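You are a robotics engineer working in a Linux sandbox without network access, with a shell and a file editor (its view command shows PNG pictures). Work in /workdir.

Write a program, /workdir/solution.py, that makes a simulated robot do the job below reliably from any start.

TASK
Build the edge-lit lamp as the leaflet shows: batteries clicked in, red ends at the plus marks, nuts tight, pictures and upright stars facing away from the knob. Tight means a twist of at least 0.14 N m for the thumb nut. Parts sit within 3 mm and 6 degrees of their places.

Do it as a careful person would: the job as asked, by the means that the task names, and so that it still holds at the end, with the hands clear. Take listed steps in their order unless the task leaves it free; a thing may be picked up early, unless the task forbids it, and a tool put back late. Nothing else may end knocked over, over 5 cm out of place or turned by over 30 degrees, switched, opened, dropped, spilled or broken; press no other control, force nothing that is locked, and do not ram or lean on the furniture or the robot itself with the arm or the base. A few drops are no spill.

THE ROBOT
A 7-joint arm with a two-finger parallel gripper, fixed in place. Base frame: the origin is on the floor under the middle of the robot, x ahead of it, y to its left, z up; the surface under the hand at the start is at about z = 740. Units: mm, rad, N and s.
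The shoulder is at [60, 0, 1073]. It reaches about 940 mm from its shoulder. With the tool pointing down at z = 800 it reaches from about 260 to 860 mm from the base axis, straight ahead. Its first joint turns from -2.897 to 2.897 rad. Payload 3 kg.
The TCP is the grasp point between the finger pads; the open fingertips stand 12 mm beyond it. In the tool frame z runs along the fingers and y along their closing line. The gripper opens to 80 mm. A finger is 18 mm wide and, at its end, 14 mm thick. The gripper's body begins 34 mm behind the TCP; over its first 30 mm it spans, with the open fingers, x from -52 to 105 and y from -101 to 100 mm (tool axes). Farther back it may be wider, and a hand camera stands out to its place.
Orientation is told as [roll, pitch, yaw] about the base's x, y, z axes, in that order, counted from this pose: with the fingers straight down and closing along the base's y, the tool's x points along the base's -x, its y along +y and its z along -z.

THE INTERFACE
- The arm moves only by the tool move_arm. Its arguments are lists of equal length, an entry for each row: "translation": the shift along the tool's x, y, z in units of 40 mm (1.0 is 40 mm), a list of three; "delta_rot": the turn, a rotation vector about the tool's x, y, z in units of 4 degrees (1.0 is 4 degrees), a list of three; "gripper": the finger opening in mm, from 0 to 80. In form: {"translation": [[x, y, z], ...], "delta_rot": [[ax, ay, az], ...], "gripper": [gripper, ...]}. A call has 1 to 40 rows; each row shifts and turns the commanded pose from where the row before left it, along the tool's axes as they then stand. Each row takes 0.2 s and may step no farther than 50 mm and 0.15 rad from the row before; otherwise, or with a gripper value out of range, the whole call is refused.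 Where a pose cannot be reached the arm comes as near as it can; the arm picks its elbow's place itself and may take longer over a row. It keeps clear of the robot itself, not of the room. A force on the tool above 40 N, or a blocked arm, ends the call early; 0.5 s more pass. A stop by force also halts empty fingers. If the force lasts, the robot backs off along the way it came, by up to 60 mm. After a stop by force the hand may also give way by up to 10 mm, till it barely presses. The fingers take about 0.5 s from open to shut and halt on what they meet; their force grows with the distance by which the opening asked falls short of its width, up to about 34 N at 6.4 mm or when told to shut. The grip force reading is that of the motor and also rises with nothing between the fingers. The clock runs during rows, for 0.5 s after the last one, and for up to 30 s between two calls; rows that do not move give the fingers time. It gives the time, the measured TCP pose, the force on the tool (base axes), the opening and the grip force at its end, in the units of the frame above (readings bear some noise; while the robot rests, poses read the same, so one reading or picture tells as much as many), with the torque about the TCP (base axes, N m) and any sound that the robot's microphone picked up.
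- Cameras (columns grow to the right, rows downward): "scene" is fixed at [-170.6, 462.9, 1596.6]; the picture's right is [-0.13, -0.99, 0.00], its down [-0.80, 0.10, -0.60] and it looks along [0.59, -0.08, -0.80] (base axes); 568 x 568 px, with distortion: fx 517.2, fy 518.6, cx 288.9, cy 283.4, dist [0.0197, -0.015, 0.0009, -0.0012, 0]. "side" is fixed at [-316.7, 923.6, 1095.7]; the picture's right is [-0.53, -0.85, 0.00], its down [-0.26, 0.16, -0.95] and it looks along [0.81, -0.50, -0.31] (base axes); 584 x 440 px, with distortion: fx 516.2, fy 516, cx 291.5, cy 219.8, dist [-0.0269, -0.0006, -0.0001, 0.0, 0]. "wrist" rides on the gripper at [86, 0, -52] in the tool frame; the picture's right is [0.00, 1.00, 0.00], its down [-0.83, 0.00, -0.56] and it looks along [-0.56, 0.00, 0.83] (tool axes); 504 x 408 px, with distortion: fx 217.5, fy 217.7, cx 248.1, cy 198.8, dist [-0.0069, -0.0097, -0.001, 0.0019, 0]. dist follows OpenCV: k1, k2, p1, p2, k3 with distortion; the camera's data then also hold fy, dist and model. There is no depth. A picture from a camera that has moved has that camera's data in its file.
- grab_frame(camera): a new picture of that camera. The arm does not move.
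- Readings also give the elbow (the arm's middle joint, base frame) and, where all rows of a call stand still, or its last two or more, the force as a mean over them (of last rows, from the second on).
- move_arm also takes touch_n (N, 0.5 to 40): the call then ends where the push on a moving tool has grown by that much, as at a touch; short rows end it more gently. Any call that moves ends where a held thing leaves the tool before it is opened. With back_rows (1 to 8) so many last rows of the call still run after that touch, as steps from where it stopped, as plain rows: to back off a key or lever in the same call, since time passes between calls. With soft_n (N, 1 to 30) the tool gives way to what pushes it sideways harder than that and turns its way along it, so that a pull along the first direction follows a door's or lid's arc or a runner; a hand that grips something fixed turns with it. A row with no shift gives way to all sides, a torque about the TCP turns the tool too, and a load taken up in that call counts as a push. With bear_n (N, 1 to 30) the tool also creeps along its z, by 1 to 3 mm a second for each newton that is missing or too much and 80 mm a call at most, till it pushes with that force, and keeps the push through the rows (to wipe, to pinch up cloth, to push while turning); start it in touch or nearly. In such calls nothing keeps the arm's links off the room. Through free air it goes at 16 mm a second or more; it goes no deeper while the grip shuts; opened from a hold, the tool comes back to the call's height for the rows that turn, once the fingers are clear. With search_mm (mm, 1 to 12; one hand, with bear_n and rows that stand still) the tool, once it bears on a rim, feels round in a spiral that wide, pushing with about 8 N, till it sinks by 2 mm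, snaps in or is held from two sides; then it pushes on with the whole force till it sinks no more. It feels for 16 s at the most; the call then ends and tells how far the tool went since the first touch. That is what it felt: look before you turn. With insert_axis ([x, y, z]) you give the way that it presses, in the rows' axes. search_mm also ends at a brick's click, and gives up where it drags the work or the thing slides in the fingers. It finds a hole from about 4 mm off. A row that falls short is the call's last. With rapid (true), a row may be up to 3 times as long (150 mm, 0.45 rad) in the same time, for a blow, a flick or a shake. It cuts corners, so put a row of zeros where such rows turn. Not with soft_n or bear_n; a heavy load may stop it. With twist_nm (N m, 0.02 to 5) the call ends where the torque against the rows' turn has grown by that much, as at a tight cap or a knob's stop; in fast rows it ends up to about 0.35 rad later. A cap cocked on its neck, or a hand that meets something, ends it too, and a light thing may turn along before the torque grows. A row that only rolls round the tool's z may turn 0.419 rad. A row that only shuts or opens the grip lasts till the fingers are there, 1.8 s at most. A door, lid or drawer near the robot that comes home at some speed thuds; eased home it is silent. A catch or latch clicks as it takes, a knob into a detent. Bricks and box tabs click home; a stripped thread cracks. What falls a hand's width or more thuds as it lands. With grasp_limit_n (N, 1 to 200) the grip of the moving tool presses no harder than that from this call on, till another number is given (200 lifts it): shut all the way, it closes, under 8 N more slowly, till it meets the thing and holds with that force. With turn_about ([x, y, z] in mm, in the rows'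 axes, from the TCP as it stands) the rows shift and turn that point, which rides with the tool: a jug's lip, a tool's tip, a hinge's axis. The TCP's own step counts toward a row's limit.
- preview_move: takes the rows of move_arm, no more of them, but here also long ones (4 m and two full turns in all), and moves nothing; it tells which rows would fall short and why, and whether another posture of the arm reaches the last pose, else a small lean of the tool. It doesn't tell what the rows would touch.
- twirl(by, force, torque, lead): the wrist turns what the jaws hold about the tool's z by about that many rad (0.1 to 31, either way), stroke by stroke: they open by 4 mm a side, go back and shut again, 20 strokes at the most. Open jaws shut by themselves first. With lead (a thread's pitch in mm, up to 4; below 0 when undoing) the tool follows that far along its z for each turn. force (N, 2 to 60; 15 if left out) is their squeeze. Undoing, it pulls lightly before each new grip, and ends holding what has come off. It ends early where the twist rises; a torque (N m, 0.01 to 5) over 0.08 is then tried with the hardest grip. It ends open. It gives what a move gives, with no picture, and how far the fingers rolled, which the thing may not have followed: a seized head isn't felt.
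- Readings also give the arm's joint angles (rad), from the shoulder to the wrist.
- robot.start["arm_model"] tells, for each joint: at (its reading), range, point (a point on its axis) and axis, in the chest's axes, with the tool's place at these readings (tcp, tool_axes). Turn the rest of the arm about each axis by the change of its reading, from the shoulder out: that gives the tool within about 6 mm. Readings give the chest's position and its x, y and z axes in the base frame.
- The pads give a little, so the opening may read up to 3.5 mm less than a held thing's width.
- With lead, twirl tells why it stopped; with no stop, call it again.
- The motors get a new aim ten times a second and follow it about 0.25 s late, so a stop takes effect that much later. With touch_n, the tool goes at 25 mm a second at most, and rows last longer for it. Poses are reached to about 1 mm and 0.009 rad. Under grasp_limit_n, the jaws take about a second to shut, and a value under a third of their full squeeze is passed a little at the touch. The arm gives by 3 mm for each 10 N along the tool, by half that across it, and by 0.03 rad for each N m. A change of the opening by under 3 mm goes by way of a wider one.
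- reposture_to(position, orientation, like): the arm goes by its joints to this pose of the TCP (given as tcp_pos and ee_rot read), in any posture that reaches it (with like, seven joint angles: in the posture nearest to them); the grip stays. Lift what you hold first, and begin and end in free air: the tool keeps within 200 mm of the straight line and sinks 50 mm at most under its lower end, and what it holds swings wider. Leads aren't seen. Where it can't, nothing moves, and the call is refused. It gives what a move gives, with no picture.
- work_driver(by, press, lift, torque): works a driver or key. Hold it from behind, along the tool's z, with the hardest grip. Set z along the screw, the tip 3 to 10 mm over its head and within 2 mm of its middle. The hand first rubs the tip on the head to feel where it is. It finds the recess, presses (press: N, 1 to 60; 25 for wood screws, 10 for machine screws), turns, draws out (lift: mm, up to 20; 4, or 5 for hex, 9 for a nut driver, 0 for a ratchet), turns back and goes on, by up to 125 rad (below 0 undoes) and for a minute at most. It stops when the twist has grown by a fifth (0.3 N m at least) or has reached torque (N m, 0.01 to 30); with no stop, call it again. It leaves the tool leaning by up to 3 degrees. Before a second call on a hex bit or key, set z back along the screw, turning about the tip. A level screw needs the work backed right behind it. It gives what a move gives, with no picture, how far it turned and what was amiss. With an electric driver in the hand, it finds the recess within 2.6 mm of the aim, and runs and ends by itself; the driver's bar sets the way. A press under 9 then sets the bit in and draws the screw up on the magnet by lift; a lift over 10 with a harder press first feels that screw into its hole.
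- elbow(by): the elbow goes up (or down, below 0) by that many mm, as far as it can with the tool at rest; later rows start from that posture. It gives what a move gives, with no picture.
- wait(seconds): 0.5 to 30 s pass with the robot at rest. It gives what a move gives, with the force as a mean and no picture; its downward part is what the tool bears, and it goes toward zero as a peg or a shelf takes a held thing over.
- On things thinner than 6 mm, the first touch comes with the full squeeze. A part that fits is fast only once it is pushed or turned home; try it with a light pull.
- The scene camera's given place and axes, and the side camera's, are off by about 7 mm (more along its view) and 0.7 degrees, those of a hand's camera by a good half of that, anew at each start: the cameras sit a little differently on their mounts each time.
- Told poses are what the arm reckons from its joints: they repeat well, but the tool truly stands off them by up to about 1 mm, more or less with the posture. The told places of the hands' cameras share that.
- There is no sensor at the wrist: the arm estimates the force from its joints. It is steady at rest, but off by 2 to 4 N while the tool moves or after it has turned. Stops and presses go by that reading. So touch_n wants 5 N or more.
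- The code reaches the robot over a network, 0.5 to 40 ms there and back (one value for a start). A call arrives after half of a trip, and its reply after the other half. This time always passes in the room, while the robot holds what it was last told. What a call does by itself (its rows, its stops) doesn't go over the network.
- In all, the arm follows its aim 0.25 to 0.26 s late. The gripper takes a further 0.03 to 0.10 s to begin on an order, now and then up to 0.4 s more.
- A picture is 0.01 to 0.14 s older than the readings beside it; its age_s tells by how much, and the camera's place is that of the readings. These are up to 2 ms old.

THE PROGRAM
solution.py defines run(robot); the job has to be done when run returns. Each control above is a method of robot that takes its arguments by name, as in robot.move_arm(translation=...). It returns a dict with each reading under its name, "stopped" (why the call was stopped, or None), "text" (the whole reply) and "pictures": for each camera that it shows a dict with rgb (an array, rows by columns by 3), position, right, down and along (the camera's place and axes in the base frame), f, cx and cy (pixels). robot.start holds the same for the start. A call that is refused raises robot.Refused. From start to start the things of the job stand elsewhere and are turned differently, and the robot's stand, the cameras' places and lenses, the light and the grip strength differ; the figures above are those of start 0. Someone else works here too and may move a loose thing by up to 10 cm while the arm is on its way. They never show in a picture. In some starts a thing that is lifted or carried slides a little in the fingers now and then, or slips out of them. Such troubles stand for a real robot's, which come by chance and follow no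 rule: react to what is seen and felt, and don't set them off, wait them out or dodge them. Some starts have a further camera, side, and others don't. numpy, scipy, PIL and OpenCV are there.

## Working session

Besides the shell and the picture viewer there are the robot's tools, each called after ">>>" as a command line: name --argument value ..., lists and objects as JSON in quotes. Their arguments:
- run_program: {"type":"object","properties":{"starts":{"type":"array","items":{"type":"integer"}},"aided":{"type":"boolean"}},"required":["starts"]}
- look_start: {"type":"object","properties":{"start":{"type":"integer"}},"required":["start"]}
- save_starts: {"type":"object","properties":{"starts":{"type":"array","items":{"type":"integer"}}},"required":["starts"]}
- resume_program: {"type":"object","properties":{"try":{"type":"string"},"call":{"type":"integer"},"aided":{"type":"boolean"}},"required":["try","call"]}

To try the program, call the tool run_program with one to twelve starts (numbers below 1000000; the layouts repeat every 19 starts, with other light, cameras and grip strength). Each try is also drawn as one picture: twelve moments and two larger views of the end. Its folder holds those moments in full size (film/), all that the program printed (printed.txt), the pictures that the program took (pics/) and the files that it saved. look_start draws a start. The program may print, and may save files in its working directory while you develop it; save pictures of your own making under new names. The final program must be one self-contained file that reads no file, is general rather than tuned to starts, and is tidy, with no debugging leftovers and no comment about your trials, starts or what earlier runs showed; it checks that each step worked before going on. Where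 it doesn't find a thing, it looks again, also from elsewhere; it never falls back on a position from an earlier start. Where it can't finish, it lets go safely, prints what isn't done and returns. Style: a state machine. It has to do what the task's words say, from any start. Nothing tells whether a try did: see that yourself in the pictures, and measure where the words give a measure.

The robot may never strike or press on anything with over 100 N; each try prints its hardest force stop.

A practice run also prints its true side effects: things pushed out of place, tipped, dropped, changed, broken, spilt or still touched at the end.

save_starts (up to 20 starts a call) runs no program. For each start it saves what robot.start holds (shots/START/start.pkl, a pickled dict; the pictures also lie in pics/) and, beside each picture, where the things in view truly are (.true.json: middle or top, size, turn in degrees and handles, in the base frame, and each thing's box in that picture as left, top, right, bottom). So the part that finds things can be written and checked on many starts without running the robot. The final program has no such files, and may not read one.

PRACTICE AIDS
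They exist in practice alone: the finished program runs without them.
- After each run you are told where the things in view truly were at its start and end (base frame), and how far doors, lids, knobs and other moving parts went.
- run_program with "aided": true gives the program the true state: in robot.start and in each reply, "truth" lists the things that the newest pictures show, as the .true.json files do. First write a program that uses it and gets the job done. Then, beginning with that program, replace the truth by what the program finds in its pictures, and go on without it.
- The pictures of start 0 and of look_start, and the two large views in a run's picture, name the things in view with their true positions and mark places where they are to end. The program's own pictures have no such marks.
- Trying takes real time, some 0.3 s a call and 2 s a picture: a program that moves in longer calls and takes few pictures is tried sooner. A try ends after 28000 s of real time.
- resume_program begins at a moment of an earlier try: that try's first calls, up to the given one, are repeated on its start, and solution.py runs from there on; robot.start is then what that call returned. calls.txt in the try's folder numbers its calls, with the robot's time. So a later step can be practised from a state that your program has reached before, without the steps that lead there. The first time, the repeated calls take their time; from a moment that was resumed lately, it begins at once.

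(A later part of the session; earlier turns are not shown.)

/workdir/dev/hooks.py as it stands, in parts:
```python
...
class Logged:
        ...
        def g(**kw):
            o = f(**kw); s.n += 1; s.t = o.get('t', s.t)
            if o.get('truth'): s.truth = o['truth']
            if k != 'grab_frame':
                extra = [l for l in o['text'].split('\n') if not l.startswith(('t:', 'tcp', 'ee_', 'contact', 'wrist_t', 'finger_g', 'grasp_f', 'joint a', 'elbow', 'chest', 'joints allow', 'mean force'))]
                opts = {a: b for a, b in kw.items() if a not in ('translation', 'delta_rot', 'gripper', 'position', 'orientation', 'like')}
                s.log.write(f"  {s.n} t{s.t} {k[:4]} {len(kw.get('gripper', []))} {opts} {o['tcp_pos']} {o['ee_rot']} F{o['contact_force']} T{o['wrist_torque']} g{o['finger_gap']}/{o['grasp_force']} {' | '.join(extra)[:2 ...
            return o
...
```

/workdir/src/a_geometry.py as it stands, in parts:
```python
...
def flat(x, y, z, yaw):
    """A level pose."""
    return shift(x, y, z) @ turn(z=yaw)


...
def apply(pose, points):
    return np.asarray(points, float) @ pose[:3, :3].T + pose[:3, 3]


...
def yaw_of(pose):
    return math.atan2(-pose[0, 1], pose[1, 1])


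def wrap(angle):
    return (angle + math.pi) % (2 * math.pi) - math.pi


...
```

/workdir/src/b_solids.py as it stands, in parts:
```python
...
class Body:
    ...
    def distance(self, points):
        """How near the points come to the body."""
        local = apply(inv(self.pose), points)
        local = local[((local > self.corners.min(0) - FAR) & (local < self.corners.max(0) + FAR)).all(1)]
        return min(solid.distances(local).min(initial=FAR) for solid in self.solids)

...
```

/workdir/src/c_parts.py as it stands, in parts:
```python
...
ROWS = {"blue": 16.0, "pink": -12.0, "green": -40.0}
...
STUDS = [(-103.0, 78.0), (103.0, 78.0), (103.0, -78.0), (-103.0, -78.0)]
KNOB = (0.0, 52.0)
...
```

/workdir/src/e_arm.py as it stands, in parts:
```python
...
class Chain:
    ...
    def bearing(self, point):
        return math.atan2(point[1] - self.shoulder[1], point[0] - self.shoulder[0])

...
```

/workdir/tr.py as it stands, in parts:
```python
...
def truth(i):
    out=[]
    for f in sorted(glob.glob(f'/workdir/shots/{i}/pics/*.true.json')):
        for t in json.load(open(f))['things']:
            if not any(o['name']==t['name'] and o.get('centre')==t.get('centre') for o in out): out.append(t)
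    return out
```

```bash
cd /workdir; cat src/h_bench.py src/i_worker.py; cat dev/hooks.py dev/dv.py dev/t2.py tr.py build.sh
```

```text
# ---------------------------------------------------------------------------- the bench

# The leaflet leans back from beyond this distance from the shoulder.
BACK_LIMIT, BACK_SLOPE = 865.0, 0.5
FARTHEST_PART = 930.0


class Bench:
    """What is known about the things on the table."""

    def __init__(self, chain):
        self.chain, self.kinds = chain, make_kinds()
        self.table = 740.0
        self.base, self.rack = Body("base", base_solids()), Body("rack", rack_solids())
        self.mat = Body("mat", mat_solids())
        self.battens = Body("battens", [box((-82, 82), (-89, 89), (-BATTEN_HEIGHT, 0), "unknown")])
        self.loose, self.fitted = [], {}
        self.overview = []

    def bodies(self, *without):
        everything = [self.base, self.rack, self.mat, self.battens, *self.loose, *self.fitted.values()]
        return [body for body in everything if body.pose is not None and not any(body is other for other in without)]

    def cloud(self, *without):
        return np.vstack([np.zeros((0, 3))] + [apply(body.pose, body.points) for body in self.bodies(*without)])

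    def named(self, name):
        return [part for part in self.loose if part.name == name]

    def racked(self):
        return [part for part in self.loose if part.name in RACK_SLOTS]

    def missing(self, name):
        fitted = sum(part.name == name for part in self.fitted.values())
        return self.kinds[name].count - fitted - len(self.named(name))

    def move_lamp(self, pose):
        for part in self.fitted.values():
            part.pose = pose @ inv(self.base.pose) @ part.pose
        self.base.pose = pose

    def move_rack(self, pose):
        self.rack.pose = pose
        for part in self.racked():
            part.pose = pose @ shift(y=RACK_SLOTS[part.name])

    def search(self, body, look, height, views, most=1, near=None, least=0.6):
        """Poses at which the views show a body, the surest first."""
        def within(points):
            return (self.chain.distance(points) < FARTHEST_PART if near is None
                    else norm(points[:, :2] - near[:2], axis=1) < 130 + np.abs(body.corners).max())

        found, poses = [], []
        others = [other for other in self.bodies(body) if other.name != body.name]
        for view in views:
            for score, pose in look.matches(view, height, within, most + 1):
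                pose, share, doubt = measure(body.at(pose), [view], others)
                if share > least:
                    found.append((score * share - 0.1 * norm(doubt[:2]), pose))
        for _, pose in sorted(found, key=lambda match: -match[0]):
            if all(norm((pose - other)[:2, 3]) > 13 for other in poses):
                poses.append(pose)
        return poses[:most]

    def find_parts(self, views):
        """Renews the list of loose parts as far as the views show the table."""
        for kind in self.kinds.values():
            wanted = self.missing(kind.name) + len(self.named(kind.name))
            if kind.look is None or wanted <= 0:
                continue
            fitted = [part.pose for part in self.fitted.values() if part.name == kind.name]
            poses = [pose for pose in self.search(kind, kind.look, self.table + kind.rest, views, kind.count)
                     if all(norm((pose - other)[:2, 3]) > 35 for other in fitted)]
            unseen = [part.pose for part in self.named(kind.name)
                      if not any(view.shows(view.project(apply(part.pose, part.corners))).all() for view in views)
                      and all(norm((part.pose - pose)[:2, 3]) > 13 for pose in poses)]
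            self.loose = [part for part in self.loose if part.name != kind.name]
            self.loose += [kind.at(pose) for pose in (poses + unseen)[:wanted]]
            if kind.name == "deck" and poses and self.battens.pose is None:
                self.battens.pose = poses[0]

    def overreach(self, points):
        """How far the points stand out into where the leaflet may be."""
        return (self.chain.distance(points) - BACK_SLOPE * (points[:, 2] - self.table)).max() - BACK_LIMIT

    def hand_points(self, tool, gap, held=None):
        points = [apply(tool, fingers(round(gap)).corners), apply(tool, PALM.corners)]
        return np.vstack(points + ([apply(tool @ held.pose, held.corners)] if held else []))

    def room(self, tool, gap, cloud):
        """The clearance of the fingers, and that of the rest of the hand."""
        return [min(body.at(tool).distance(cloud), apply(tool, body.corners)[:, 2].min() - self.table + 1)
                for body in (fingers(round(gap)), PALM)]

    def arm_room(self, joints, cloud):
        tool, points, _ = self.chain.forward(joints)
        hub = apply(tool, (0, 0, -self.chain.wrist_back))
        centres = [points[5], (points[5] + hub) / 2, *(points[5] + (points[3] - points[5]) * k for k in (0.2, 0.4))]
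        tall = cloud[cloud[:, 2] > min(centre[2] for centre in centres) - 65 - FAR]
        return min(norm(tall - centre, axis=1).min(initial=65 + FAR) for centre in centres) - 65


# ---------------------------------------------------------------------------- moving and looking

TRAVEL_HEIGHTS = (62, 80, 105, 135, 175, 215)
GENTLY = {"speed": 9.0, "touch_n": 7.0}


class Worker:
    """The arm at the bench: it travels clear of what is known, and looks."""

    def __init__(self, robot):
        self.arm = Arm(robot)
        self.chain = self.arm.chain
        self.bench = Bench(self.chain)
        self.mount = MOUNT
        self.held = None

    def picture(self):
        return View(self.arm.picture("wrist"), self.arm.pose[:3, 3], self.arm.gap, self.mount)

    def go(self, *goals, **options):
        if not self.arm.move(*goals, **options):
            raise Setback(f"a move was stopped: {self.arm.stopped}")

    def feel(self, goal, speed=9.0, touch_n=7.0):
        """Goes to a pose until it touches something; true if it got there."""
        return self.arm.move(goal, speed=speed, touch_n=touch_n)

    def _aloft(self, pose, height):
        """The way from a pose up to a height, and in from the leaflet."""
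        bench, gap = self.bench, self.arm.opening
        high = raised(pose, max(0.0, bench.table + height - bench.hand_points(pose, gap, self.held)[:, 2].min()))
        back = max(0.0, bench.overreach(bench.hand_points(high, gap, self.held)))
        bearing = self.chain.bearing(high[:3, 3])
        return [high, shift(-back * math.cos(bearing), -back * math.sin(bearing)) @ high]

    def _way_room(self, start, end, cloud):
        room = FAR
        for joints in np.linspace(start, end, 3 + int(np.abs(end - start).max() / 0.07)):
            tool = self.chain.forward(joints)[0]
            points = self.bench.hand_points(tool, self.arm.opening, self.held)
            room = min(room, *self.bench.room(tool, self.arm.opening, cloud), self.bench.arm_room(joints, cloud),
                       25 - self.bench.overreach(points), points[:, 2].min() - self.bench.table - 35,
                       self.held.at(tool @ self.held.pose).distance(cloud) if self.held else FAR)
        return room

    def travel(self, goal):
        """Goes up as far as needed, across by the joints, and down to a pose."""
        cloud, ways = self.bench.cloud(), []
        for height in TRAVEL_HEIGHTS:
            out, back = self._aloft(self.arm.pose, height), self._aloft(raised(goal, 2 * LANDING), height)
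            start, end = self.chain.solve(out[1]), self.chain.solve(back[1])
            if end is not None:
                room = self._way_room(self.arm.joints if start is None else start, end, cloud)
                ways.append((min(room, 14), -height, out, back, end))
                if room >= 14:
                    break
        if not ways:
            raise Setback("a place is out of reach")
        _, _, out, back, end = max(ways, key=lambda way: way[:2])
        out = [pose for pose, before in zip(out, [self.arm.pose, *out]) if norm((pose - before)[:3, 3]) > LANDING]
        if out:
            self.go(*out)
        if not self.arm.swing(back[1], end):
            raise Setback(f"a move was stopped: {self.arm.stopped}")
        self.go(back[0], raised(goal, 2 * LANDING), goal, rest=1, speed=120)

    def view_of(self, point, side=0.0, distance=260.0):
        """A picture of a point from well above it, from the robot's side or another."""
        for yaw, lean in product(self.chain.bearing(point) + side + np.array([0, 0.5, -0.5]), (-0.3, -0.1, 0.1, 0.3)):
            tool = hand_at((0, 0, 0), yaw, lean)
            tool[:3, 3] = point - apply(tool @ MOUNT, (0, -0.2 * distance, distance))
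            tool = raised(tool, max(0.0, self.bench.table + 175 - tool[2, 3]))
            if self.chain.stretch(tool) < FULL_STRETCH - 10 and self.chain.solve(tool) is not None:
                self.travel(tool)
                return self.picture()
        return None

    def sweep(self, bearings, distance=600.0):
        """Pictures of the table from high above."""
        views = []
        for bearing in sorted(bearings, reverse=self.chain.bearing(self.arm.pose[:3, 3]) > np.mean(bearings)):
            self.travel(hand_at(self.chain.around(bearing, distance, self.bench.table + 320), bearing, -0.22))
            views.append(self.picture())
        return views

    def _outline_of_base(self, view):
        """The base's edges in one view, wherever in it the base shows."""
        base = self.bench.base
        for pose in self.bench.search(base, BASE_LOOK, base.pose[2, 3], [view], near=base.pose[:3, 3]):
            pose, share, _ = measure(base.at(pose), [view], [], np.array([5, 5, 5, 0.01, 0.01, 0.02]), (3, 2))
            if share > 0.75:
                return Edges(view, base.at(pose), [], 2)
        raise Setback("the base was not seen from above")

    def _fit_mount(self, outlines, height_doubt):
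        base = self.bench.base

        def misfit(twelve):
            mount, pose = MOUNT @ nudge(twelve[:6]), base.pose @ nudge(twelve[6:])
            return np.concatenate([edges.misfit(inv(edges.view.tool @ mount) @ pose) for edges in outlines])

        sigma = np.array([4, 4, 4, 0.007, 0.007, 0.007, 10, 10, height_doubt, 0.002, 0.002, 0.1])
        change, _ = least_squares(misfit, sigma, rounds=10)
        if np.percentile(np.abs(misfit(change)), 80) > 1.0:
            raise Setback("the base did not show alike from all sides")
        self.mount, base.pose = MOUNT @ nudge(change[:6]), base.pose @ nudge(change[6:])

    def calibrate(self):
        """Finds the camera's true place on the tool by turning over the base, and the table's height by touch."""
        bench, arm, outlines = self.bench, self.arm, []
        middle = bench.base.pose[:3, 3]
        bearing = self.chain.bearing(middle)
        above = self.chain.around(bearing, min(730.0, self.chain.distance(middle)), bench.table + 125)
        for yaw in (-0.5, 0.0, 0.5, 1.0):
            self.travel(hand_at(above, bearing + yaw * math.pi))
            outlines.append(self._outline_of_base(self.picture()))
        self._fit_mount(outlines, 15.0)
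        spot = min(apply(bench.base.pose, lattice((-15, 15), (-50, 10), FINGERTIP)), key=self.chain.distance)
        arm.opening = 0.0
        self.go(hand_at(spot + 30 * UP, bearing + math.pi), hand_at(spot + 9 * UP, bearing + math.pi), rest=2, speed=100)
        if self.feel(raised(arm.pose, -18)):
            raise Setback("the base plate was not felt")
        bench.base.pose[2, 3] = arm.pose[2, 3] - FINGERTIP - 0.2
        bench.table = bench.base.pose[2, 3] - PLATE_HEIGHT
        self.go(raised(arm.pose, 10))
        self._fit_mount(outlines, 0.1)


# ---- development hooks (not part of the final program)
import pickle, time, sys
np.set_printoptions(precision=2, suppress=True, linewidth=200)
class Logged:
    """counts calls, logs them"""
    def __init__(s, robot): s.r = robot; s.n = 0; s.start = robot.start; s.Refused = robot.Refused; s.log = open('log.txt', 'w'); s.t = 0; s.truth = None
    def __getattr__(s, k):
        f = getattr(s.r, k)
        def g(**kw):
            o = f(**kw); s.n += 1; s.t = o.get('t', s.t)
            if o.get('truth'): s.truth = o['truth']
            if k != 'grab_frame':
                extra = [l for l in o['text'].split('\n') if not l.startswith(('t:', 'tcp', 'ee_', 'contact', 'wrist_t', 'finger_g', 'grasp_f', 'joint a', 'elbow', 'chest', 'joints allow', 'mean force'))]
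                opts = {a: b for a, b in kw.items() if a not in ('translation', 'delta_rot', 'gripper', 'position', 'orientation', 'like')}
                s.log.write(f"  {s.n} t{s.t} {k[:4]} {len(kw.get('gripper', []))} {opts} {o['tcp_pos']} {o['ee_rot']} F{o['contact_force']} T{o['wrist_torque']} g{o['finger_gap']}/{o['grasp_force']} {' | '.join(extra)[:260]}\n"); s.log.flush()
            return o
        return g
LOG = None
def note(*a):
    LOG.log.write(' '.join(str(x) for x in a) + '\n'); LOG.log.flush()
_pic = Worker.picture
def _picture(self):
    p = dict(self.arm.picture('wrist')); p['tcp'] = self.arm.pose[:3, 3].copy(); p['gap'] = self.arm.gap; p['mount'] = self.mount
    p['bodies'] = [(b.name, b.pose) for b in self.bench.bodies()]; p['held'] = self.held and (self.held.name, self.held.pose); p['table'] = self.bench.table
    p['truth'] = LOG.truth
    pickle.dump(p, open(f'v{LOG.n:04d}.pkl', 'wb')); note(f'  {LOG.n} picture')
    return View(p, p['tcp'], p['gap'], self.mount)
Worker.picture = _picture
import sys,glob,time,os; sys.path[:0]=['/workdir','/workdir/dev']
for f in sorted(glob.glob('/workdir/src/[a-z]_*.py')): exec(compile(open(f).read(),f,'exec'))
from geo import load,save,tile,gam
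from tr import truth
np.set_printoptions(precision=2,suppress=True,linewidth=200)
KINDS=make_kinds(); CH=Chain(load('/workdir/shots/0/start.pkl'))
def pics(d): return sorted(glob.glob(f'/workdir/runs/{d}/v*.pkl'))
def V(f,mount=None):
    if isinstance(f,tuple): f=f'/workdir/runs/{f[0]}/v{f[1]:04d}.pkl'
    c=load(f); v=View(c,c['tcp'],c['gap'],c['mount'] if mount is None else mount); v.c=c; b=Bench(CH)
    known={'base':b.base,'rack':b.rack,'mat':b.mat,'battens':b.battens,**KINDS}
    v.bodies=[known[n].at(p) for n,p in c['bodies']]
    v.held=c['held'] and KINDS[c['held'][0]].at(v.tool@c['held'][1]); return v
def img(v,s=1.5,bodies=(),g=.75,crop=None,lab=''):
    im=cv2.resize(gam(np.clip(v.rgb*190,0,255),g),None,fx=s,fy=s,interpolation=cv2.INTER_CUBIC)
    for b in bodies:
        e=Edges(v,b,[o for o in [*v.bodies,v.held] if o and o.name!=b.name],2)
        if not len(e.points): continue
        T=inv(v.pose)@b.pose
        for p,m in zip(v.pixels(apply(T,e.points)),e.misfit(T)): cv2.circle(im,tuple(int(x) for x in((p+.5)*s*16-8)),10,(0,255,0) if abs(m)<.6 else (255,0,0),-1,cv2.LINE_AA,4)
    if crop: im=im[int(crop[1]*s):int(crop[3]*s),int(crop[0]*s):int(crop[2]*s)]
    im=np.ascontiguousarray(im); cv2.putText(im,lab,(3,14),0,.5,(255,255,0),1); return im
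def out(ims,n=3,f='a'): save(f'/workdir/pics/{f}.png',tile(ims,n))
def six(a,b): return offset(a,b)*[1,1,1,1e3,1e3,1e3]
def run(robot):
    global LOG
    LOG = Logged(robot); w = Worker(LOG); arm, ch, B = w.arm, w.chain, w.bench
    t = [t for t in robot.start['truth'] if t['name'] == 'lamp base'][0]
    B.base.pose = flat(*t['centre'][:2], 751, math.radians(t['yaw']))
    g = B.base.pose @ hand_at((0, 0, 60), math.pi / 2 + .0)
    w.travel(g); v0 = w.picture()
    B.base.pose = B.search(B.base, BASE_LOOK, 751, [v0])[0]
    S = np.array([5, 5, 5, .02, .02, .02])
    def true(v): return inv(inv(v.tool) @ measure(B.base, [v], [], S, (4, 2, 2))[0])
    T0 = true(v0); cum = np.zeros(6)
    def step(d, detour=6):
        d = np.array(d, float); cum[:] += d
        rows = [np.r_[d[:2], d[2] - detour], [0, 0, detour], [0, 0, 0], [0, 0, 0]]
        arm._read(LOG.move_arm(translation=[list(np.array(r) / 40) for r in rows], delta_rot=[list(np.degrees(d[3:]) / 4)] + [[0, 0, 0]] * 3, gripper=[80] * 4))
        v = w.picture(); k = [1, 1, 1, 1e3, 1e3, 1e3]
        note('R', (cum * k).round(1), (offset(v0.tool, v.tool) * k).round(1), (offset(T0, true(v)) * k).round(1), arm.pose[:3, 3], arm.joints.round(3).tolist())
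    for d in [(0, 0, 0, 0, 0, 0)] + [(.25, 0, 0, 0, 0, 0)] * 7 + [(0, .25, 0, 0, 0, 0)] * 7 + [(0, 0, 0, 0, 0, .002)] * 7 + [(0, 0, 0, 0, .002, 0)] * 7: step(d)
import json,glob,numpy as np
def truth(i):
    out=[]
    for f in sorted(glob.glob(f'/workdir/shots/{i}/pics/*.true.json')):
        for t in json.load(open(f))['things']:
            if not any(o['name']==t['name'] and o.get('centre')==t.get('centre') for o in out): out.append(t)
    return out
#!/bin/bash
# build.sh FILES... -> solution.py
cd /workdir; cat "$@" > solution.py; python -c "import ast;ast.parse(open('solution.py').read())" && wc -l solution.py
```

View /workdir/start0/pics/000_scene.png

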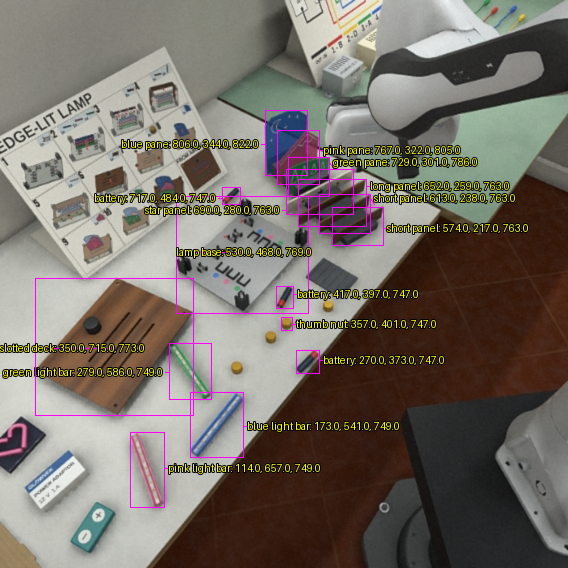

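```bash
cd /workdir; cat dev/f1.py dev/geo.py dev/lay.py; ls pics runs runs/008_start11 shots; python -c "
from tr import truth
for t in truth(0): print({k:v for k,v in t.items() if k not in ('box',)})"; grep '^R' runs/008_start11/log.txt | cut -c1-200
```

```text
import sys,glob,time; sys.path[:0]=['/workdir','/workdir/dev']
for f in sorted(glob.glob('/workdir/src/[a-f]_*.py')): exec(open(f).read())
from geo import load,save,tile,gam
from tr import truth
def rackbody():
    s=rack_solids()
    for n,y in RACK_SLOTS.items():
        q=pane_solids(n.split()[0]) if 'pane' in n.split() else panel_solids(191 if n[:2] in('lo','st') else 141,'birch' if n[0]=='s' else 'print')
        s+=[x.placed(shift(y=y)) for x in q]
    return Body('rack',s)
K={'lamp base':(BASE_LOOK,Body('b',base_solids()),751,1),'slotted deck':(DECK_LOOK,Body('d',deck_solids()),760,1),'star panel':(rack_look(),rackbody(),746,1),
   'battery':(BATTERY_LOOK,Body('x',battery_solids()),747,4),'thumb nut':(NUT_LOOK,Body('n',nut_solids()),740,5),'mat':(MAT_LOOK,Body('m',mat_solids()),740,1)}
for t in ROWS: K[t+' light bar']=(bar_look(t),Body(t,bar_solids(t)),740,1)
def view(f):
    c=load(f); return View(c) if 'scene' in f else View(c,c['tcp'],c['gap'])
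if __name__=='__main__':
  run=sys.argv[1]; names=sys.argv[2].split(','); kinds=sys.argv[3].split(',')
  for d in sorted(glob.glob(f'/workdir/runs/{run}_start*'),key=lambda d:int(d.split('start')[1])):
    i=int(d.split('start')[1]); T=truth(i%19); V=[view(f'{d}/{n}.pkl') for n in names]; out=[]; t0=time.time()
    for k,(look,body,z,most) in K.items():
        if not any(x in k for x in kinds): continue
        out.append('|'+k[:5])
        for v in V:
            out.append(';')
            for s,p in look.matches(v,z,lambda p:(np.hypot(p[:,0]-60,p[:,1])<960),most+1):
                q,sh,sd=measure(body.at(p),[v],[])
                e=min([np.hypot(*(np.array(t['centre'][:2])-q[:2,3])) for t in T if t['name']==k],default=-1)
                out.append(f'{s*100:.0f}/{sh*100:.0f}/{e:.0f}')
    print(i,' '.join(out),f'{time.time()-t0:.1f}s')
import numpy as np, cv2, pickle
def load(f): return pickle.load(open(f,'rb'))
def KD(c): return np.array([[c['f'],0,c['cx']],[0,c['fy'],c['cy']],[0,0,1.]]), np.array(c['dist'],float)
def Rc(c): return np.array([c['right'],c['down'],c['along']],float)
def proj(c,P):
    P=np.asarray(P,float); sh=P.shape[:-1]; X=(P.reshape(-1,3)-c['position'])@Rc(c).T
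    x=X[:,0]/X[:,2]; y=X[:,1]/X[:,2]; k1,k2,p1,p2,k3=c['dist']; r=x*x+y*y; g=1+r*(k1+r*(k2+r*k3))
    u=x*g+2*p1*x*y+p2*(r+2*x*x); v=y*g+p1*(r+2*y*y)+2*p2*x*y
    return np.stack([u*c['f']+c['cx'],v*c['fy']+c['cy']],-1).reshape(*sh,2)
def rays(c,uv):
    K,D=KD(c); n=cv2.undistortPoints(np.asarray(uv,float).reshape(-1,1,2),K,D).reshape(-1,2)
    return np.c_[n,np.ones(len(n))]@Rc(c)
def onz(c,uv,z):
    d=rays(c,uv); return c['position']+d*((z-c['position'][2])/d[:,2])[:,None]
def plane(c,o,ex,ey,w,h,res):
    xs=(np.arange(int(w/res))+.5)*res-w/2; ys=h/2-(np.arange(int(h/res))+.5)*res
    P=np.array(o,float)+xs[None,:,None]*np.array(ex,float)+ys[:,None,None]*np.array(ey,float)
    uv=proj(c,P).astype(np.float32)
    return cv2.remap(c['rgb'],uv[...,0],uv[...,1],cv2.INTER_CUBIC)
def save(f,im): cv2.imwrite(f,np.ascontiguousarray(im[:,:,::-1]))
def grid(im,c0,w,h,res,step=5,lab=''):
    im=im.copy(); ov=im.copy()
    for x in np.arange(np.ceil((c0[0]-w/2)/step)*step,c0[0]+w/2,step):
        u=int((x-c0[0]+w/2)/res); cv2.line(ov,(u,0),(u,im.shape[0]),(0,255,255),1)
        if x%(2*step)==0: cv2.putText(im,'%g'%x,(u+1,10),0,.35,(255,255,0),1); cv2.putText(ov,'%g'%x,(u+1,10),0,.35,(255,255,0),1)
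    for y in np.arange(np.ceil((c0[1]-h/2)/step)*step,c0[1]+h/2,step):
        v=int((h/2-(y-c0[1]))/res); cv2.line(ov,(0,v),(im.shape[1],v),(0,255,255),1)
        if y%(2*step)==0: cv2.putText(im,'%g'%y,(1,v-1),0,.35,(255,255,0),1); cv2.putText(ov,'%g'%y,(1,v-1),0,.35,(255,255,0),1)
    im=cv2.addWeighted(im,.75,ov,.25,0); cv2.putText(im,lab,(25,im.shape[0]-6),0,.5,(255,80,255),1); return im
def gam(im,g=.6): return (255*(im/255.)**g).astype(np.uint8)
def cut(c,ax,val,c0,w,h,res,lab='',step=5,g=.6):
    if ax=='z': im=plane(c,[c0[0],c0[1],val],[1,0,0],[0,1,0],w,h,res)
    if ax=='y': im=plane(c,[c0[0],val,c0[1]],[1,0,0],[0,0,1],w,h,res)
    if ax=='x': im=plane(c,[val,c0[0],c0[1]],[0,1,0],[0,0,1],w,h,res)
    return grid(gam(im,g),c0,w,h,res,step,f'{lab} {ax}={val}')
def tile(ims,n):
    h=max(i.shape[0] for i in ims); w=max(i.shape[1] for i in ims)
    ims=[np.pad(i,((0,h-i.shape[0]+2),(0,w-i.shape[1]+2),(0,0))) for i in ims]; ims+=[ims[0]*0]*(-len(ims)%n)
    return np.vstack([np.hstack(ims[i:i+n]) for i in range(0,len(ims),n)])
def up(c,s=1.6,crop=None,g=.8,flip=True):
    im=c['rgb'][::-1,::-1] if flip else c['rgb']
    if crop: im=im[crop[1]:crop[3],crop[0]:crop[2]]
    return gam(cv2.resize(np.ascontiguousarray(im),None,fx=s,fy=s,interpolation=cv2.INTER_CUBIC),g)
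import sys; sys.path.insert(0,'/workdir'); sys.path.insert(0,'/workdir/dev')
from tr import truth
import numpy as np, pickle
print(truth(0))
for i in range(19):
    T=truth(i); s=pickle.load(open(f'/workdir/shots/{i}/start.pkl','rb'))
    out=[]
    for t in T:
        c=t.get('centre') or t.get('top'); r=np.hypot(c[0]-60,c[1]); az=np.degrees(np.arctan2(c[1],c[0]-60))
        n=t['name'].replace(' light bar','B').replace('battery','bat').replace('lamp base','BASE').replace('slotted deck','DECK').replace('thumb ','')
        if 'pane' in n and 'blue' not in n: continue
        out.append(f"{n}:{r:.0f}/{az:.0f}/{(t.get('turn',0)-az+180)%360-180:.0f}")
    print(i,' '.join(out))
print(s.keys(), s['pictures'].keys(), s['pictures']['wrist'].keys())
pics:
a.png
b.png
m0.png
m1.png

runs:
002_start1
003_start0
004_start4
005_start11
005_start4
006_start0
006_start1
006_start10
006_start11
006_start2
006_start3
006_start4
006_start5
006_start6
006_start7
006_start8
006_start9
007_start12
007_start13
007_start14
007_start15
007_start16
007_start17
007_start18
007_start4
008_start11

runs/008_start11:
calls.txt
film
film.png
log.txt
pics
printed.txt
solution.py
v0003.pkl
v0005.pkl
v0007.pkl
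v0009.pkl
v0011.pkl
v0013.pkl
v0015.pkl
v0017.pkl
v0019.pkl
v0021.pkl
v0023.pkl
v0025.pkl
v0027.pkl
v0029.pkl
v0031.pkl
v0033.pkl
v0035.pkl
v0037.pkl
v0039.pkl
v0041.pkl
v0043.pkl
v0045.pkl
v0047.pkl
v0049.pkl
v0051.pkl
v0053.pkl
v0055.pkl
v0057.pkl
v0059.pkl
v0061.pkl

shots:
0
1
10
11
12
13
14
15
16
17
18
2
3
4
5
6
7
8
9
{'name': 'lamp base', 'centre': [530.0, 468.0, 769.0], 'size': [220.0, 170.0, 58.0], 'yaw': -43.0, 'tilt': 0, 'foot_top_z': [740.0, 798.0]}
{'name': 'green light bar', 'centre': [279.0, 586.0, 749.0], 'size': [120.0, 14.0, 18.0], 'yaw': -151.0, 'tilt': 0, 'foot_top_z': [740.0, 758.0]}
{'name': 'pink light bar', 'centre': [114.0, 657.0, 749.0], 'size': [120.0, 14.0, 18.0], 'yaw': 20.0, 'tilt': 0, 'foot_top_z': [740.0, 758.0]}
{'name': 'blue light bar', 'centre': [173.0, 541.0, 749.0], 'size': [120.0, 14.0, 18.0], 'yaw': -42.0, 'tilt': 0, 'foot_top_z': [740.0, 758.0]}
{'name': 'short panel', 'centre': [574.0, 217.0, 763.0], 'size': [141.0, 4.0, 33.0], 'yaw': -61.0, 'tilt': 0, 'foot_top_z': [746.0, 779.0]}
{'name': 'short panel', 'centre': [613.0, 238.0, 763.0], 'size': [141.0, 4.0, 33.0], 'yaw': -61.0, 'tilt': 0, 'foot_top_z': [746.0, 779.0]}
{'name': 'long panel', 'centre': [652.0, 259.0, 763.0], 'size': [191.0, 4.0, 33.0], 'yaw': -61.0, 'tilt': 0, 'foot_top_z': [746.0, 779.0]}
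{'name': 'star panel', 'centre': [690.0, 280.0, 763.0], 'size': [191.0, 4.0, 33.0], 'yaw': -61.0, 'tilt': 0, 'foot_top_z': [746.0, 779.0]}
{'name': 'green pane', 'centre': [729.0, 301.0, 786.0], 'size': [116.0, 4.0, 80.0], 'yaw': -61.0, 'tilt': 0, 'foot_top_z': [746.0, 826.0]}
{'name': 'pink pane', 'centre': [767.0, 322.0, 805.0], 'size': [116.0, 4.0, 118.0], 'yaw': -61.0, 'tilt': 0, 'foot_top_z': [746.0, 864.0]}
{'name': 'blue pane', 'centre': [806.0, 344.0, 822.0], 'size': [116.0, 4.0, 152.0], 'yaw': -61.0, 'tilt': 0, 'foot_top_z': [746.0, 898.0]}
{'name': 'slotted deck', 'centre': [350.0, 715.0, 773.0], 'size': [228.0, 178.0, 27.0], 'yaw': -34.0, 'tilt': 0, 'foot_top_z': [760.0, 787.0]}
{'name': 'battery', 'centre': [417.0, 397.0, 747.0], 'size': [48.0, 14.0, 14.0], 'yaw': 148.0, 'tilt': 0, 'foot_top_z': [740.0, 754.0]}
{'name': 'battery', 'centre': [270.0, 373.0, 747.0], 'size': [48.0, 14.0, 14.0], 'yaw': -49.0, 'tilt': 0, 'foot_top_z': [740.0, 754.0]}
{'name': 'battery', 'centre': [717.0, 484.0, 747.0], 'size': [48.0, 14.0, 14.0], 'yaw': 140.0, 'tilt': 0, 'foot_top_z': [740.0, 754.0]}
{'name': 'thumb nut', 'centre': [357.0, 401.0, 747.0], 'size': [21.0, 21.0, 14.0], 'yaw': 145.0, 'tilt': 0, 'foot_top_z': [740.0, 754.0]}
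R [0. 0. 0. 0. 0. 0.] [ 0.1 -0.  -0.1  0.   0.   0. ] [ 0.1  0.1 -0.1 -0.1 -0.4  0. ] [503.3 479.7 811.7] [0.796, 0.674, 0.03, 1.799, -0.017, 0.667, 0.101]
R [0.2 0.  0.  0.  0.  0. ] [ 0.1  0.1 -0.4 -0.   0.   0. ] [ 0.1  0.1 -0.3 -0.4  0.3 -0.1] [503.2 479.8 812. ] [0.796, 0.674, 0.03, 1.799, -0.019, 0.667, 0.101]
R [0.5 0.  0.  0.  0.  0. ] [ 0.1  0.2  0.  -0.   0.   0. ] [ 0.1  0.2 -0.  -0.2 -0.3  0. ] [503.2 479.9 811.6] [0.796, 0.674, 0.03, 1.799, -0.019, 0.667, 0.101]
R [0.8 0.  0.  0.  0.  0. ] [ 1.1  0.  -0.  -0.  -0.2  0. ] [ 0.9 -0.1 -0.   0.1  0.4  0.2] [502.6 479.1 811.6] [0.794, 0.672, 0.031, 1.803, -0.019, 0.665, 0.101]
R [1. 0. 0. 0. 0. 0.] [ 1.1  0.1 -0.  -0.  -0.2  0. ] [ 1.  -0.1 -0.1 -0.1  0.3  0. ] [502.5 479.1 811.6] [0.794, 0.672, 0.031, 1.803, -0.019, 0.663, 0.103]
R [1.2 0.  0.  0.  0.  0. ] [ 1.3  0.1 -0.1 -0.  -0.2  0. ] [ 1.1 -0.  -0.1 -0.   0.3  0.1] [502.4 479.  811.7] [0.794, 0.672, 0.031, 1.803, -0.021, 0.663, 0.103]
R [1.5 0.  0.  0.  0.  0. ] [ 1.4  0.1 -0.1 -0.  -0.1 -0. ] [ 1.2  0.  -0.1 -0.1  0.5  0.1] [502.3 479.  811.7] [0.794, 0.672, 0.033, 1.805, -0.021, 0.663, 0.103]
R [1.8 0.  0.  0.  0.  0. ] [ 1.4  0.2 -0.2  0.1 -0.1  0. ] [ 1.3  0.1 -0.2 -0.1  0.2  0.1] [502.2 479.  811.8] [0.792, 0.672, 0.033, 1.805, -0.021, 0.663, 0.103]
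R [1.8 0.2 0.  0.  0.  0. ] [ 1.6  0.2 -0.4  0.1 -0.2 -0. ] [ 1.4  0.1 -0.5 -0.2  0.2 -0. ] [502.1 478.9 812. ] [0.792, 0.67, 0.033, 1.805, -0.023, 0.663, 0.105]
R [1.8 0.5 0.  0.  0.  0. ] [ 1.8  0.3  0.5  0.2  0.1 -0.1] [ 1.5  0.2  0.2 -0.4  0.3 -0.1] [501.9 478.8 811.1] [0.792, 0.672, 0.035, 1.805, -0.023, 0.663, 0.105]
R [1.8 0.8 0.  0.  0.  0. ] [ 1.8  0.3  0.6  0.2  0.1 -0.1] [ 1.6  0.2  0.4 -0.1  0.1 -0. ] [501.9 478.8 811. ] [0.792, 0.672, 0.035, 1.805, -0.023, 0.661, 0.105]
R [1.8 1.  0.  0.  0.  0. ] [ 2.1  0.5 -0.1  0.2  0.  -0. ] [ 1.7  0.2 -0.3 -0.6  0.1 -0.1] [501.5 478.8 811.7] [0.791, 0.67, 0.035, 1.806, -0.024, 0.663, 0.105]
R [1.8 1.2 0.  0.  0.  0. ] [ 1.3  1.   0.   0.   0.1 -0.1] [ 1.2  0.8 -0.1 -0.3  0.3  0.1] [501.8 479.7 811.6] [0.792, 0.672, 0.037, 1.803, -0.024, 0.663, 0.106]
R [1.8 1.5 0.  0.  0.  0. ] [ 1.5  1.   0.3  0.1  0.2 -0.2] [ 1.4  0.9  0.2 -0.2  0.5 -0. ] [501.6 479.5 811.3] [0.791, 0.672, 0.037, 1.805, -0.024, 0.663, 0.106]
R [1.8 1.8 0.  0.  0.  0. ] [ 1.8  1.  -0.1  0.1  0.1 -0.2] [ 1.7  0.9 -0.2 -0.4  0.2 -0.1] [501.4 479.4 811.7] [0.791, 0.67, 0.037, 1.806, -0.026, 0.663, 0.106]
R [1.8 1.8 0.  0.  0.  2. ] [ 1.1  1.5 -0.2  0.1  0.2 -0.4] [ 1.1  1.4 -0.2 -0.1  0.2 -0.2] [501.6 480.2 811.8] [0.791, 0.672, 0.037, 1.803, -0.026, 0.665, 0.108]
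R [1.8 1.8 0.  0.  0.  4. ] [ 1.5  1.5  0.2  0.1  0.1 -0.2] [ 1.4  1.4  0.2 -0.2  0.2 -0. ] [501.3 479.9 811.4] [0.791, 0.672, 0.038, 1.805, -0.026, 0.663, 0.108]
R [1.8 1.8 0.  0.  0.  6. ] [ 1.7  1.4  0.2 -0.   0.3 -0.3] [ 1.5  1.4  0.1 -0.1  0.2 -0. ] [501.2 479.7 811.4] [0.791, 0.672, 0.038, 1.805, -0.028, 0.663, 0.108]
R [1.8 1.8 0.  0.  0.  8. ] [ 2.   1.4  0.1 -0.   0.   8.6] [ 1.9  1.4  0.  -0.   0.   8.7] [501.  479.5 811.5] [0.791, 0.67, 0.037, 1.806, -0.026, 0.661, 0.117]
R [ 1.8  1.8  0.   0.   0.  10. ] [ 1.8  1.5  0.2 -0.  -0.   8.7] [ 1.6  1.5  0.1 -0.2 -0.3  8.7] [501.1 479.7 811.4] [0.791, 0.672, 0.038, 1.805, -0.026, 0.663, 0.117]
R [ 1.8  1.8  0.   0.   0.  12. ] [ 1.8  1.5 -0.3 -0.  -0.   8.6] [ 1.7  1.5 -0.4 -0.1 -0.2  8.6] [501.1 479.7 811.9] [0.791, 0.67, 0.038, 1.806, -0.026, 0.663, 0.117]
R [ 1.8  1.8  0.   0.   0.  14. ] [ 2.   1.5  0.3 -0.   0.1  8.7] [ 1.8  1.5  0.2 -0.3 -0.1  8.6] [500.9 479.6 811.3] [0.791, 0.672, 0.038, 1.806, -0.028, 0.661, 0.119]
R [ 1.8  1.8  0.   0.   2.  14. ] [ 2.1  1.6 -0.1 -0.   0.1  8.6] [ 1.9  1.6 -0.1 -0.1 -0.2  8.7] [500.8 479.6 811.7] [0.789, 0.67, 0.038, 1.806, -0.028, 0.663, 0.119]
R [ 1.8  1.8  0.   0.   4.  14. ] [ 2.1  1.5 -0.2 -0.   0.1  8.6] [ 2.   1.6 -0.2 -0.3  0.   8.6] [500.8 479.5 811.8] [0.789, 0.67, 0.04, 1.806, -0.028, 0.663, 0.119]
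R [ 1.8  1.8  0.   0.   6.  14. ] [2.1 1.4 0.2 0.  0.1 8.5] [ 1.9  1.4  0.2  0.  -0.1  8.6] [500.9 479.4 811.4] [0.789, 0.67, 0.04, 1.806, -0.03, 0.661, 0.119]
R [ 1.8  1.8  0.   0.   8.  14. ] [ 2.1  1.3 -0.1  3.6  8.1  8.4] [ 1.9  1.4 -0.2  3.8  8.   8.6] [501.  479.4 811.7] [0.791, 0.674, 0.038, 1.799, -0.031, 0.675, 0.122]
R [ 1.8  1.8  0.   0.  10.  14. ] [2.  0.8 0.4 3.6 8.2 8.6] [1.8 0.9 0.1 3.8 8.  8.9] [501.4 479.1 811.2] [0.813, 0.674, 0.014, 1.798, -0.007, 0.675, 0.105]
R [ 1.8  1.8  0.   0.  12.  14. ] [ 1.8  1.  -0.4  3.6  8.1  8.4] [ 1.6  0.9 -0.6  3.5  8.2  8.6] [501.4 479.3 812. ] [0.813, 0.672, 0.014, 1.798, -0.007, 0.677, 0.106]
R [ 1.8  1.8  0.   0.  14.  14. ] [ 1.8  1.  -0.4  3.6  8.1  8.4] [ 1.6  0.9 -0.5  3.5  7.8  8.6] [501.4 479.3 812. ] [0.812, 0.672, 0.014, 1.798, -0.007, 0.677, 0.106]
```

```bash
cd /workdir; cat > dev/lay2.py <<'E'
exec(open('/workdir/dev/dv.py').read())
print(CH.limits.T, CH.wrist_back, CH.wrist_aside)
for i in range(19):
    T=truth(i); g=lambda n:[flat(*t['centre'],math.radians(t['yaw'])) for t in T if t['name']==n]
    b,d,bl=g('lamp base')[0],g('slotted deck')[0],g('blue pane')[0]
    rel=lambda p:math.degrees(wrap(yaw_of(p)+math.pi/2-CH.bearing(p[:3,3])))
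    st=CH.distance(apply(b,np.c_[STUDS,np.zeros(4)]))
    print(i,f"base {CH.distance(b[:3,3]):.0f} az{math.degrees(CH.bearing(b[:3,3])):.0f} rel{rel(b):.0f} studs",st.round(),f"deck {CH.distance(d[:3,3]):.0f} rel{rel(d):.0f} knob {CH.distance(apply(d,(*KNOB,0))):.0f}",
      f"blue {CH.distance(bl[:3,3]):.0f} rel{rel(bl):.0f}",'bat',[round(CH.distance(p[:3,3])) for p in g('battery')],'bars',[round(CH.distance(g(t+' light bar')[0][:3,3])) for t in ROWS])
E
python dev/lay2.py; cat runs/008_start11/printed.txt | head; head -5 runs/008_start11/calls.txt
```

```text
[[-2.86 -1.73 -2.86  0.1  -2.86 -0.58 -3.65]
 [ 2.86  1.73  2.86  3.04  2.86  3.12  2.08]] 207.09745875848148 87.99899899631325
0 base 663 az45 rel2 studs [745. 752. 599. 590.] deck 772 rel-12 knob 822 blue 822 rel4 bat [534, 428, 816] bars [553, 659, 626]
1 base 755 az44 rel-12 studs [857. 819. 664. 710.] deck 776 rel-20 knob 825 blue 846 rel32 bat [613, 573, 596] bars [575, 632, 608]
2 base 739 az48 rel-11 studs [839. 805. 649. 691.] deck 773 rel-34 knob 817 blue 756 rel38 bat [818, 516, 515] bars [605, 630, 640]
3 base 779 az56 rel81 studs [696. 895. 873. 668.] deck 861 rel-33 knob 905 blue 818 rel16 bat [691, 717, 767] bars [566, 691, 718]
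4 base 652 az58 rel169 studs [563. 606. 753. 719.] deck 771 rel-21 knob 820 blue 767 rel15 bat [662, 427, 379] bars [562, 676, 622]
5 base 704 az42 rel3 studs [784. 793. 639. 629.] deck 814 rel-35 knob 857 blue 849 rel11 bat [567, 839, 488] bars [666, 550, 602]
6 base 705 az77 rel-9 studs [804. 774. 618. 655.] deck 736 rel-11 knob 787 blue 855 rel27 bat [498, 589, 579] bars [477, 440, 519]
7 base 730 az47 rel-176 studs [669. 652. 807. 821.] deck 762 rel-31 knob 807 blue 827 rel18 bat [538, 816, 767] bars [595, 867, 653]
8 base 719 az49 rel-8 studs [816. 789. 633. 667.] deck 825 rel-34 knob 869 blue 786 rel13 bat [460, 477, 521] bars [537, 708, 643]
9 base 690 az45 rel4 studs [768. 781. 629. 613.] deck 781 rel-33 knob 825 blue 835 rel23 bat [551, 501, 442] bars [607, 553, 604]
10 base 778 az47 rel-20 studs [890. 826. 673. 751.] deck 810 rel-32 knob 854 blue 855 rel27 bat [633, 606, 556] bars [618, 632, 657]
11 base 653 az47 rel-5 studs [746. 730. 574. 595.] deck 757 rel-23 knob 805 blue 769 rel12 bat [440, 504, 668] bars [557, 621, 600]
12 base 700 az47 rel72 studs [635. 823. 782. 580.] deck 767 rel-22 knob 815 blue 856 rel6 bat [557, 461, 426] bars [606, 742, 549]
13 base 749 az48 rel166 studs [653. 709. 854. 808.] deck 813 rel-26 knob 860 blue 907 rel14 bat [495, 617, 557] bars [566, 691, 657]
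14 base 745 az48 rel-0 studs [830. 829. 674. 675.] deck 854 rel-24 knob 901 blue 877 rel17 bat [867, 581, 554] bars [779, 747, 688]
15 base 791 az51 rel3 studs [871. 880. 727. 715.] deck 868 rel-41 knob 908 blue 829 rel0 bat [642, 495, 478] bars [608, 576, 682]
16 base 713 az54 rel-9 studs [811. 781. 625. 663.] deck 861 rel-21 knob 909 blue 827 rel23 bat [554, 616, 863] bars [690, 631, 759]
17 base 751 az41 rel-98 studs [847. 641. 666. 866.] deck 762 rel-16 knob 812 blue 888 rel30 bat [575, 601, 561] bars [547, 632, 594]
18 base 781 az49 rel-17 studs [889. 835. 681. 746.] deck 848 rel-26 knob 896 blue 830 rel12 bat [536, 603, 570] bars [811, 657, 706]
1 2.6 s reposture_to
2 3.9 s move_arm
3 4.0 s grab_frame
4 5.5 s move_arm
5 5.5 s grab_frame
```

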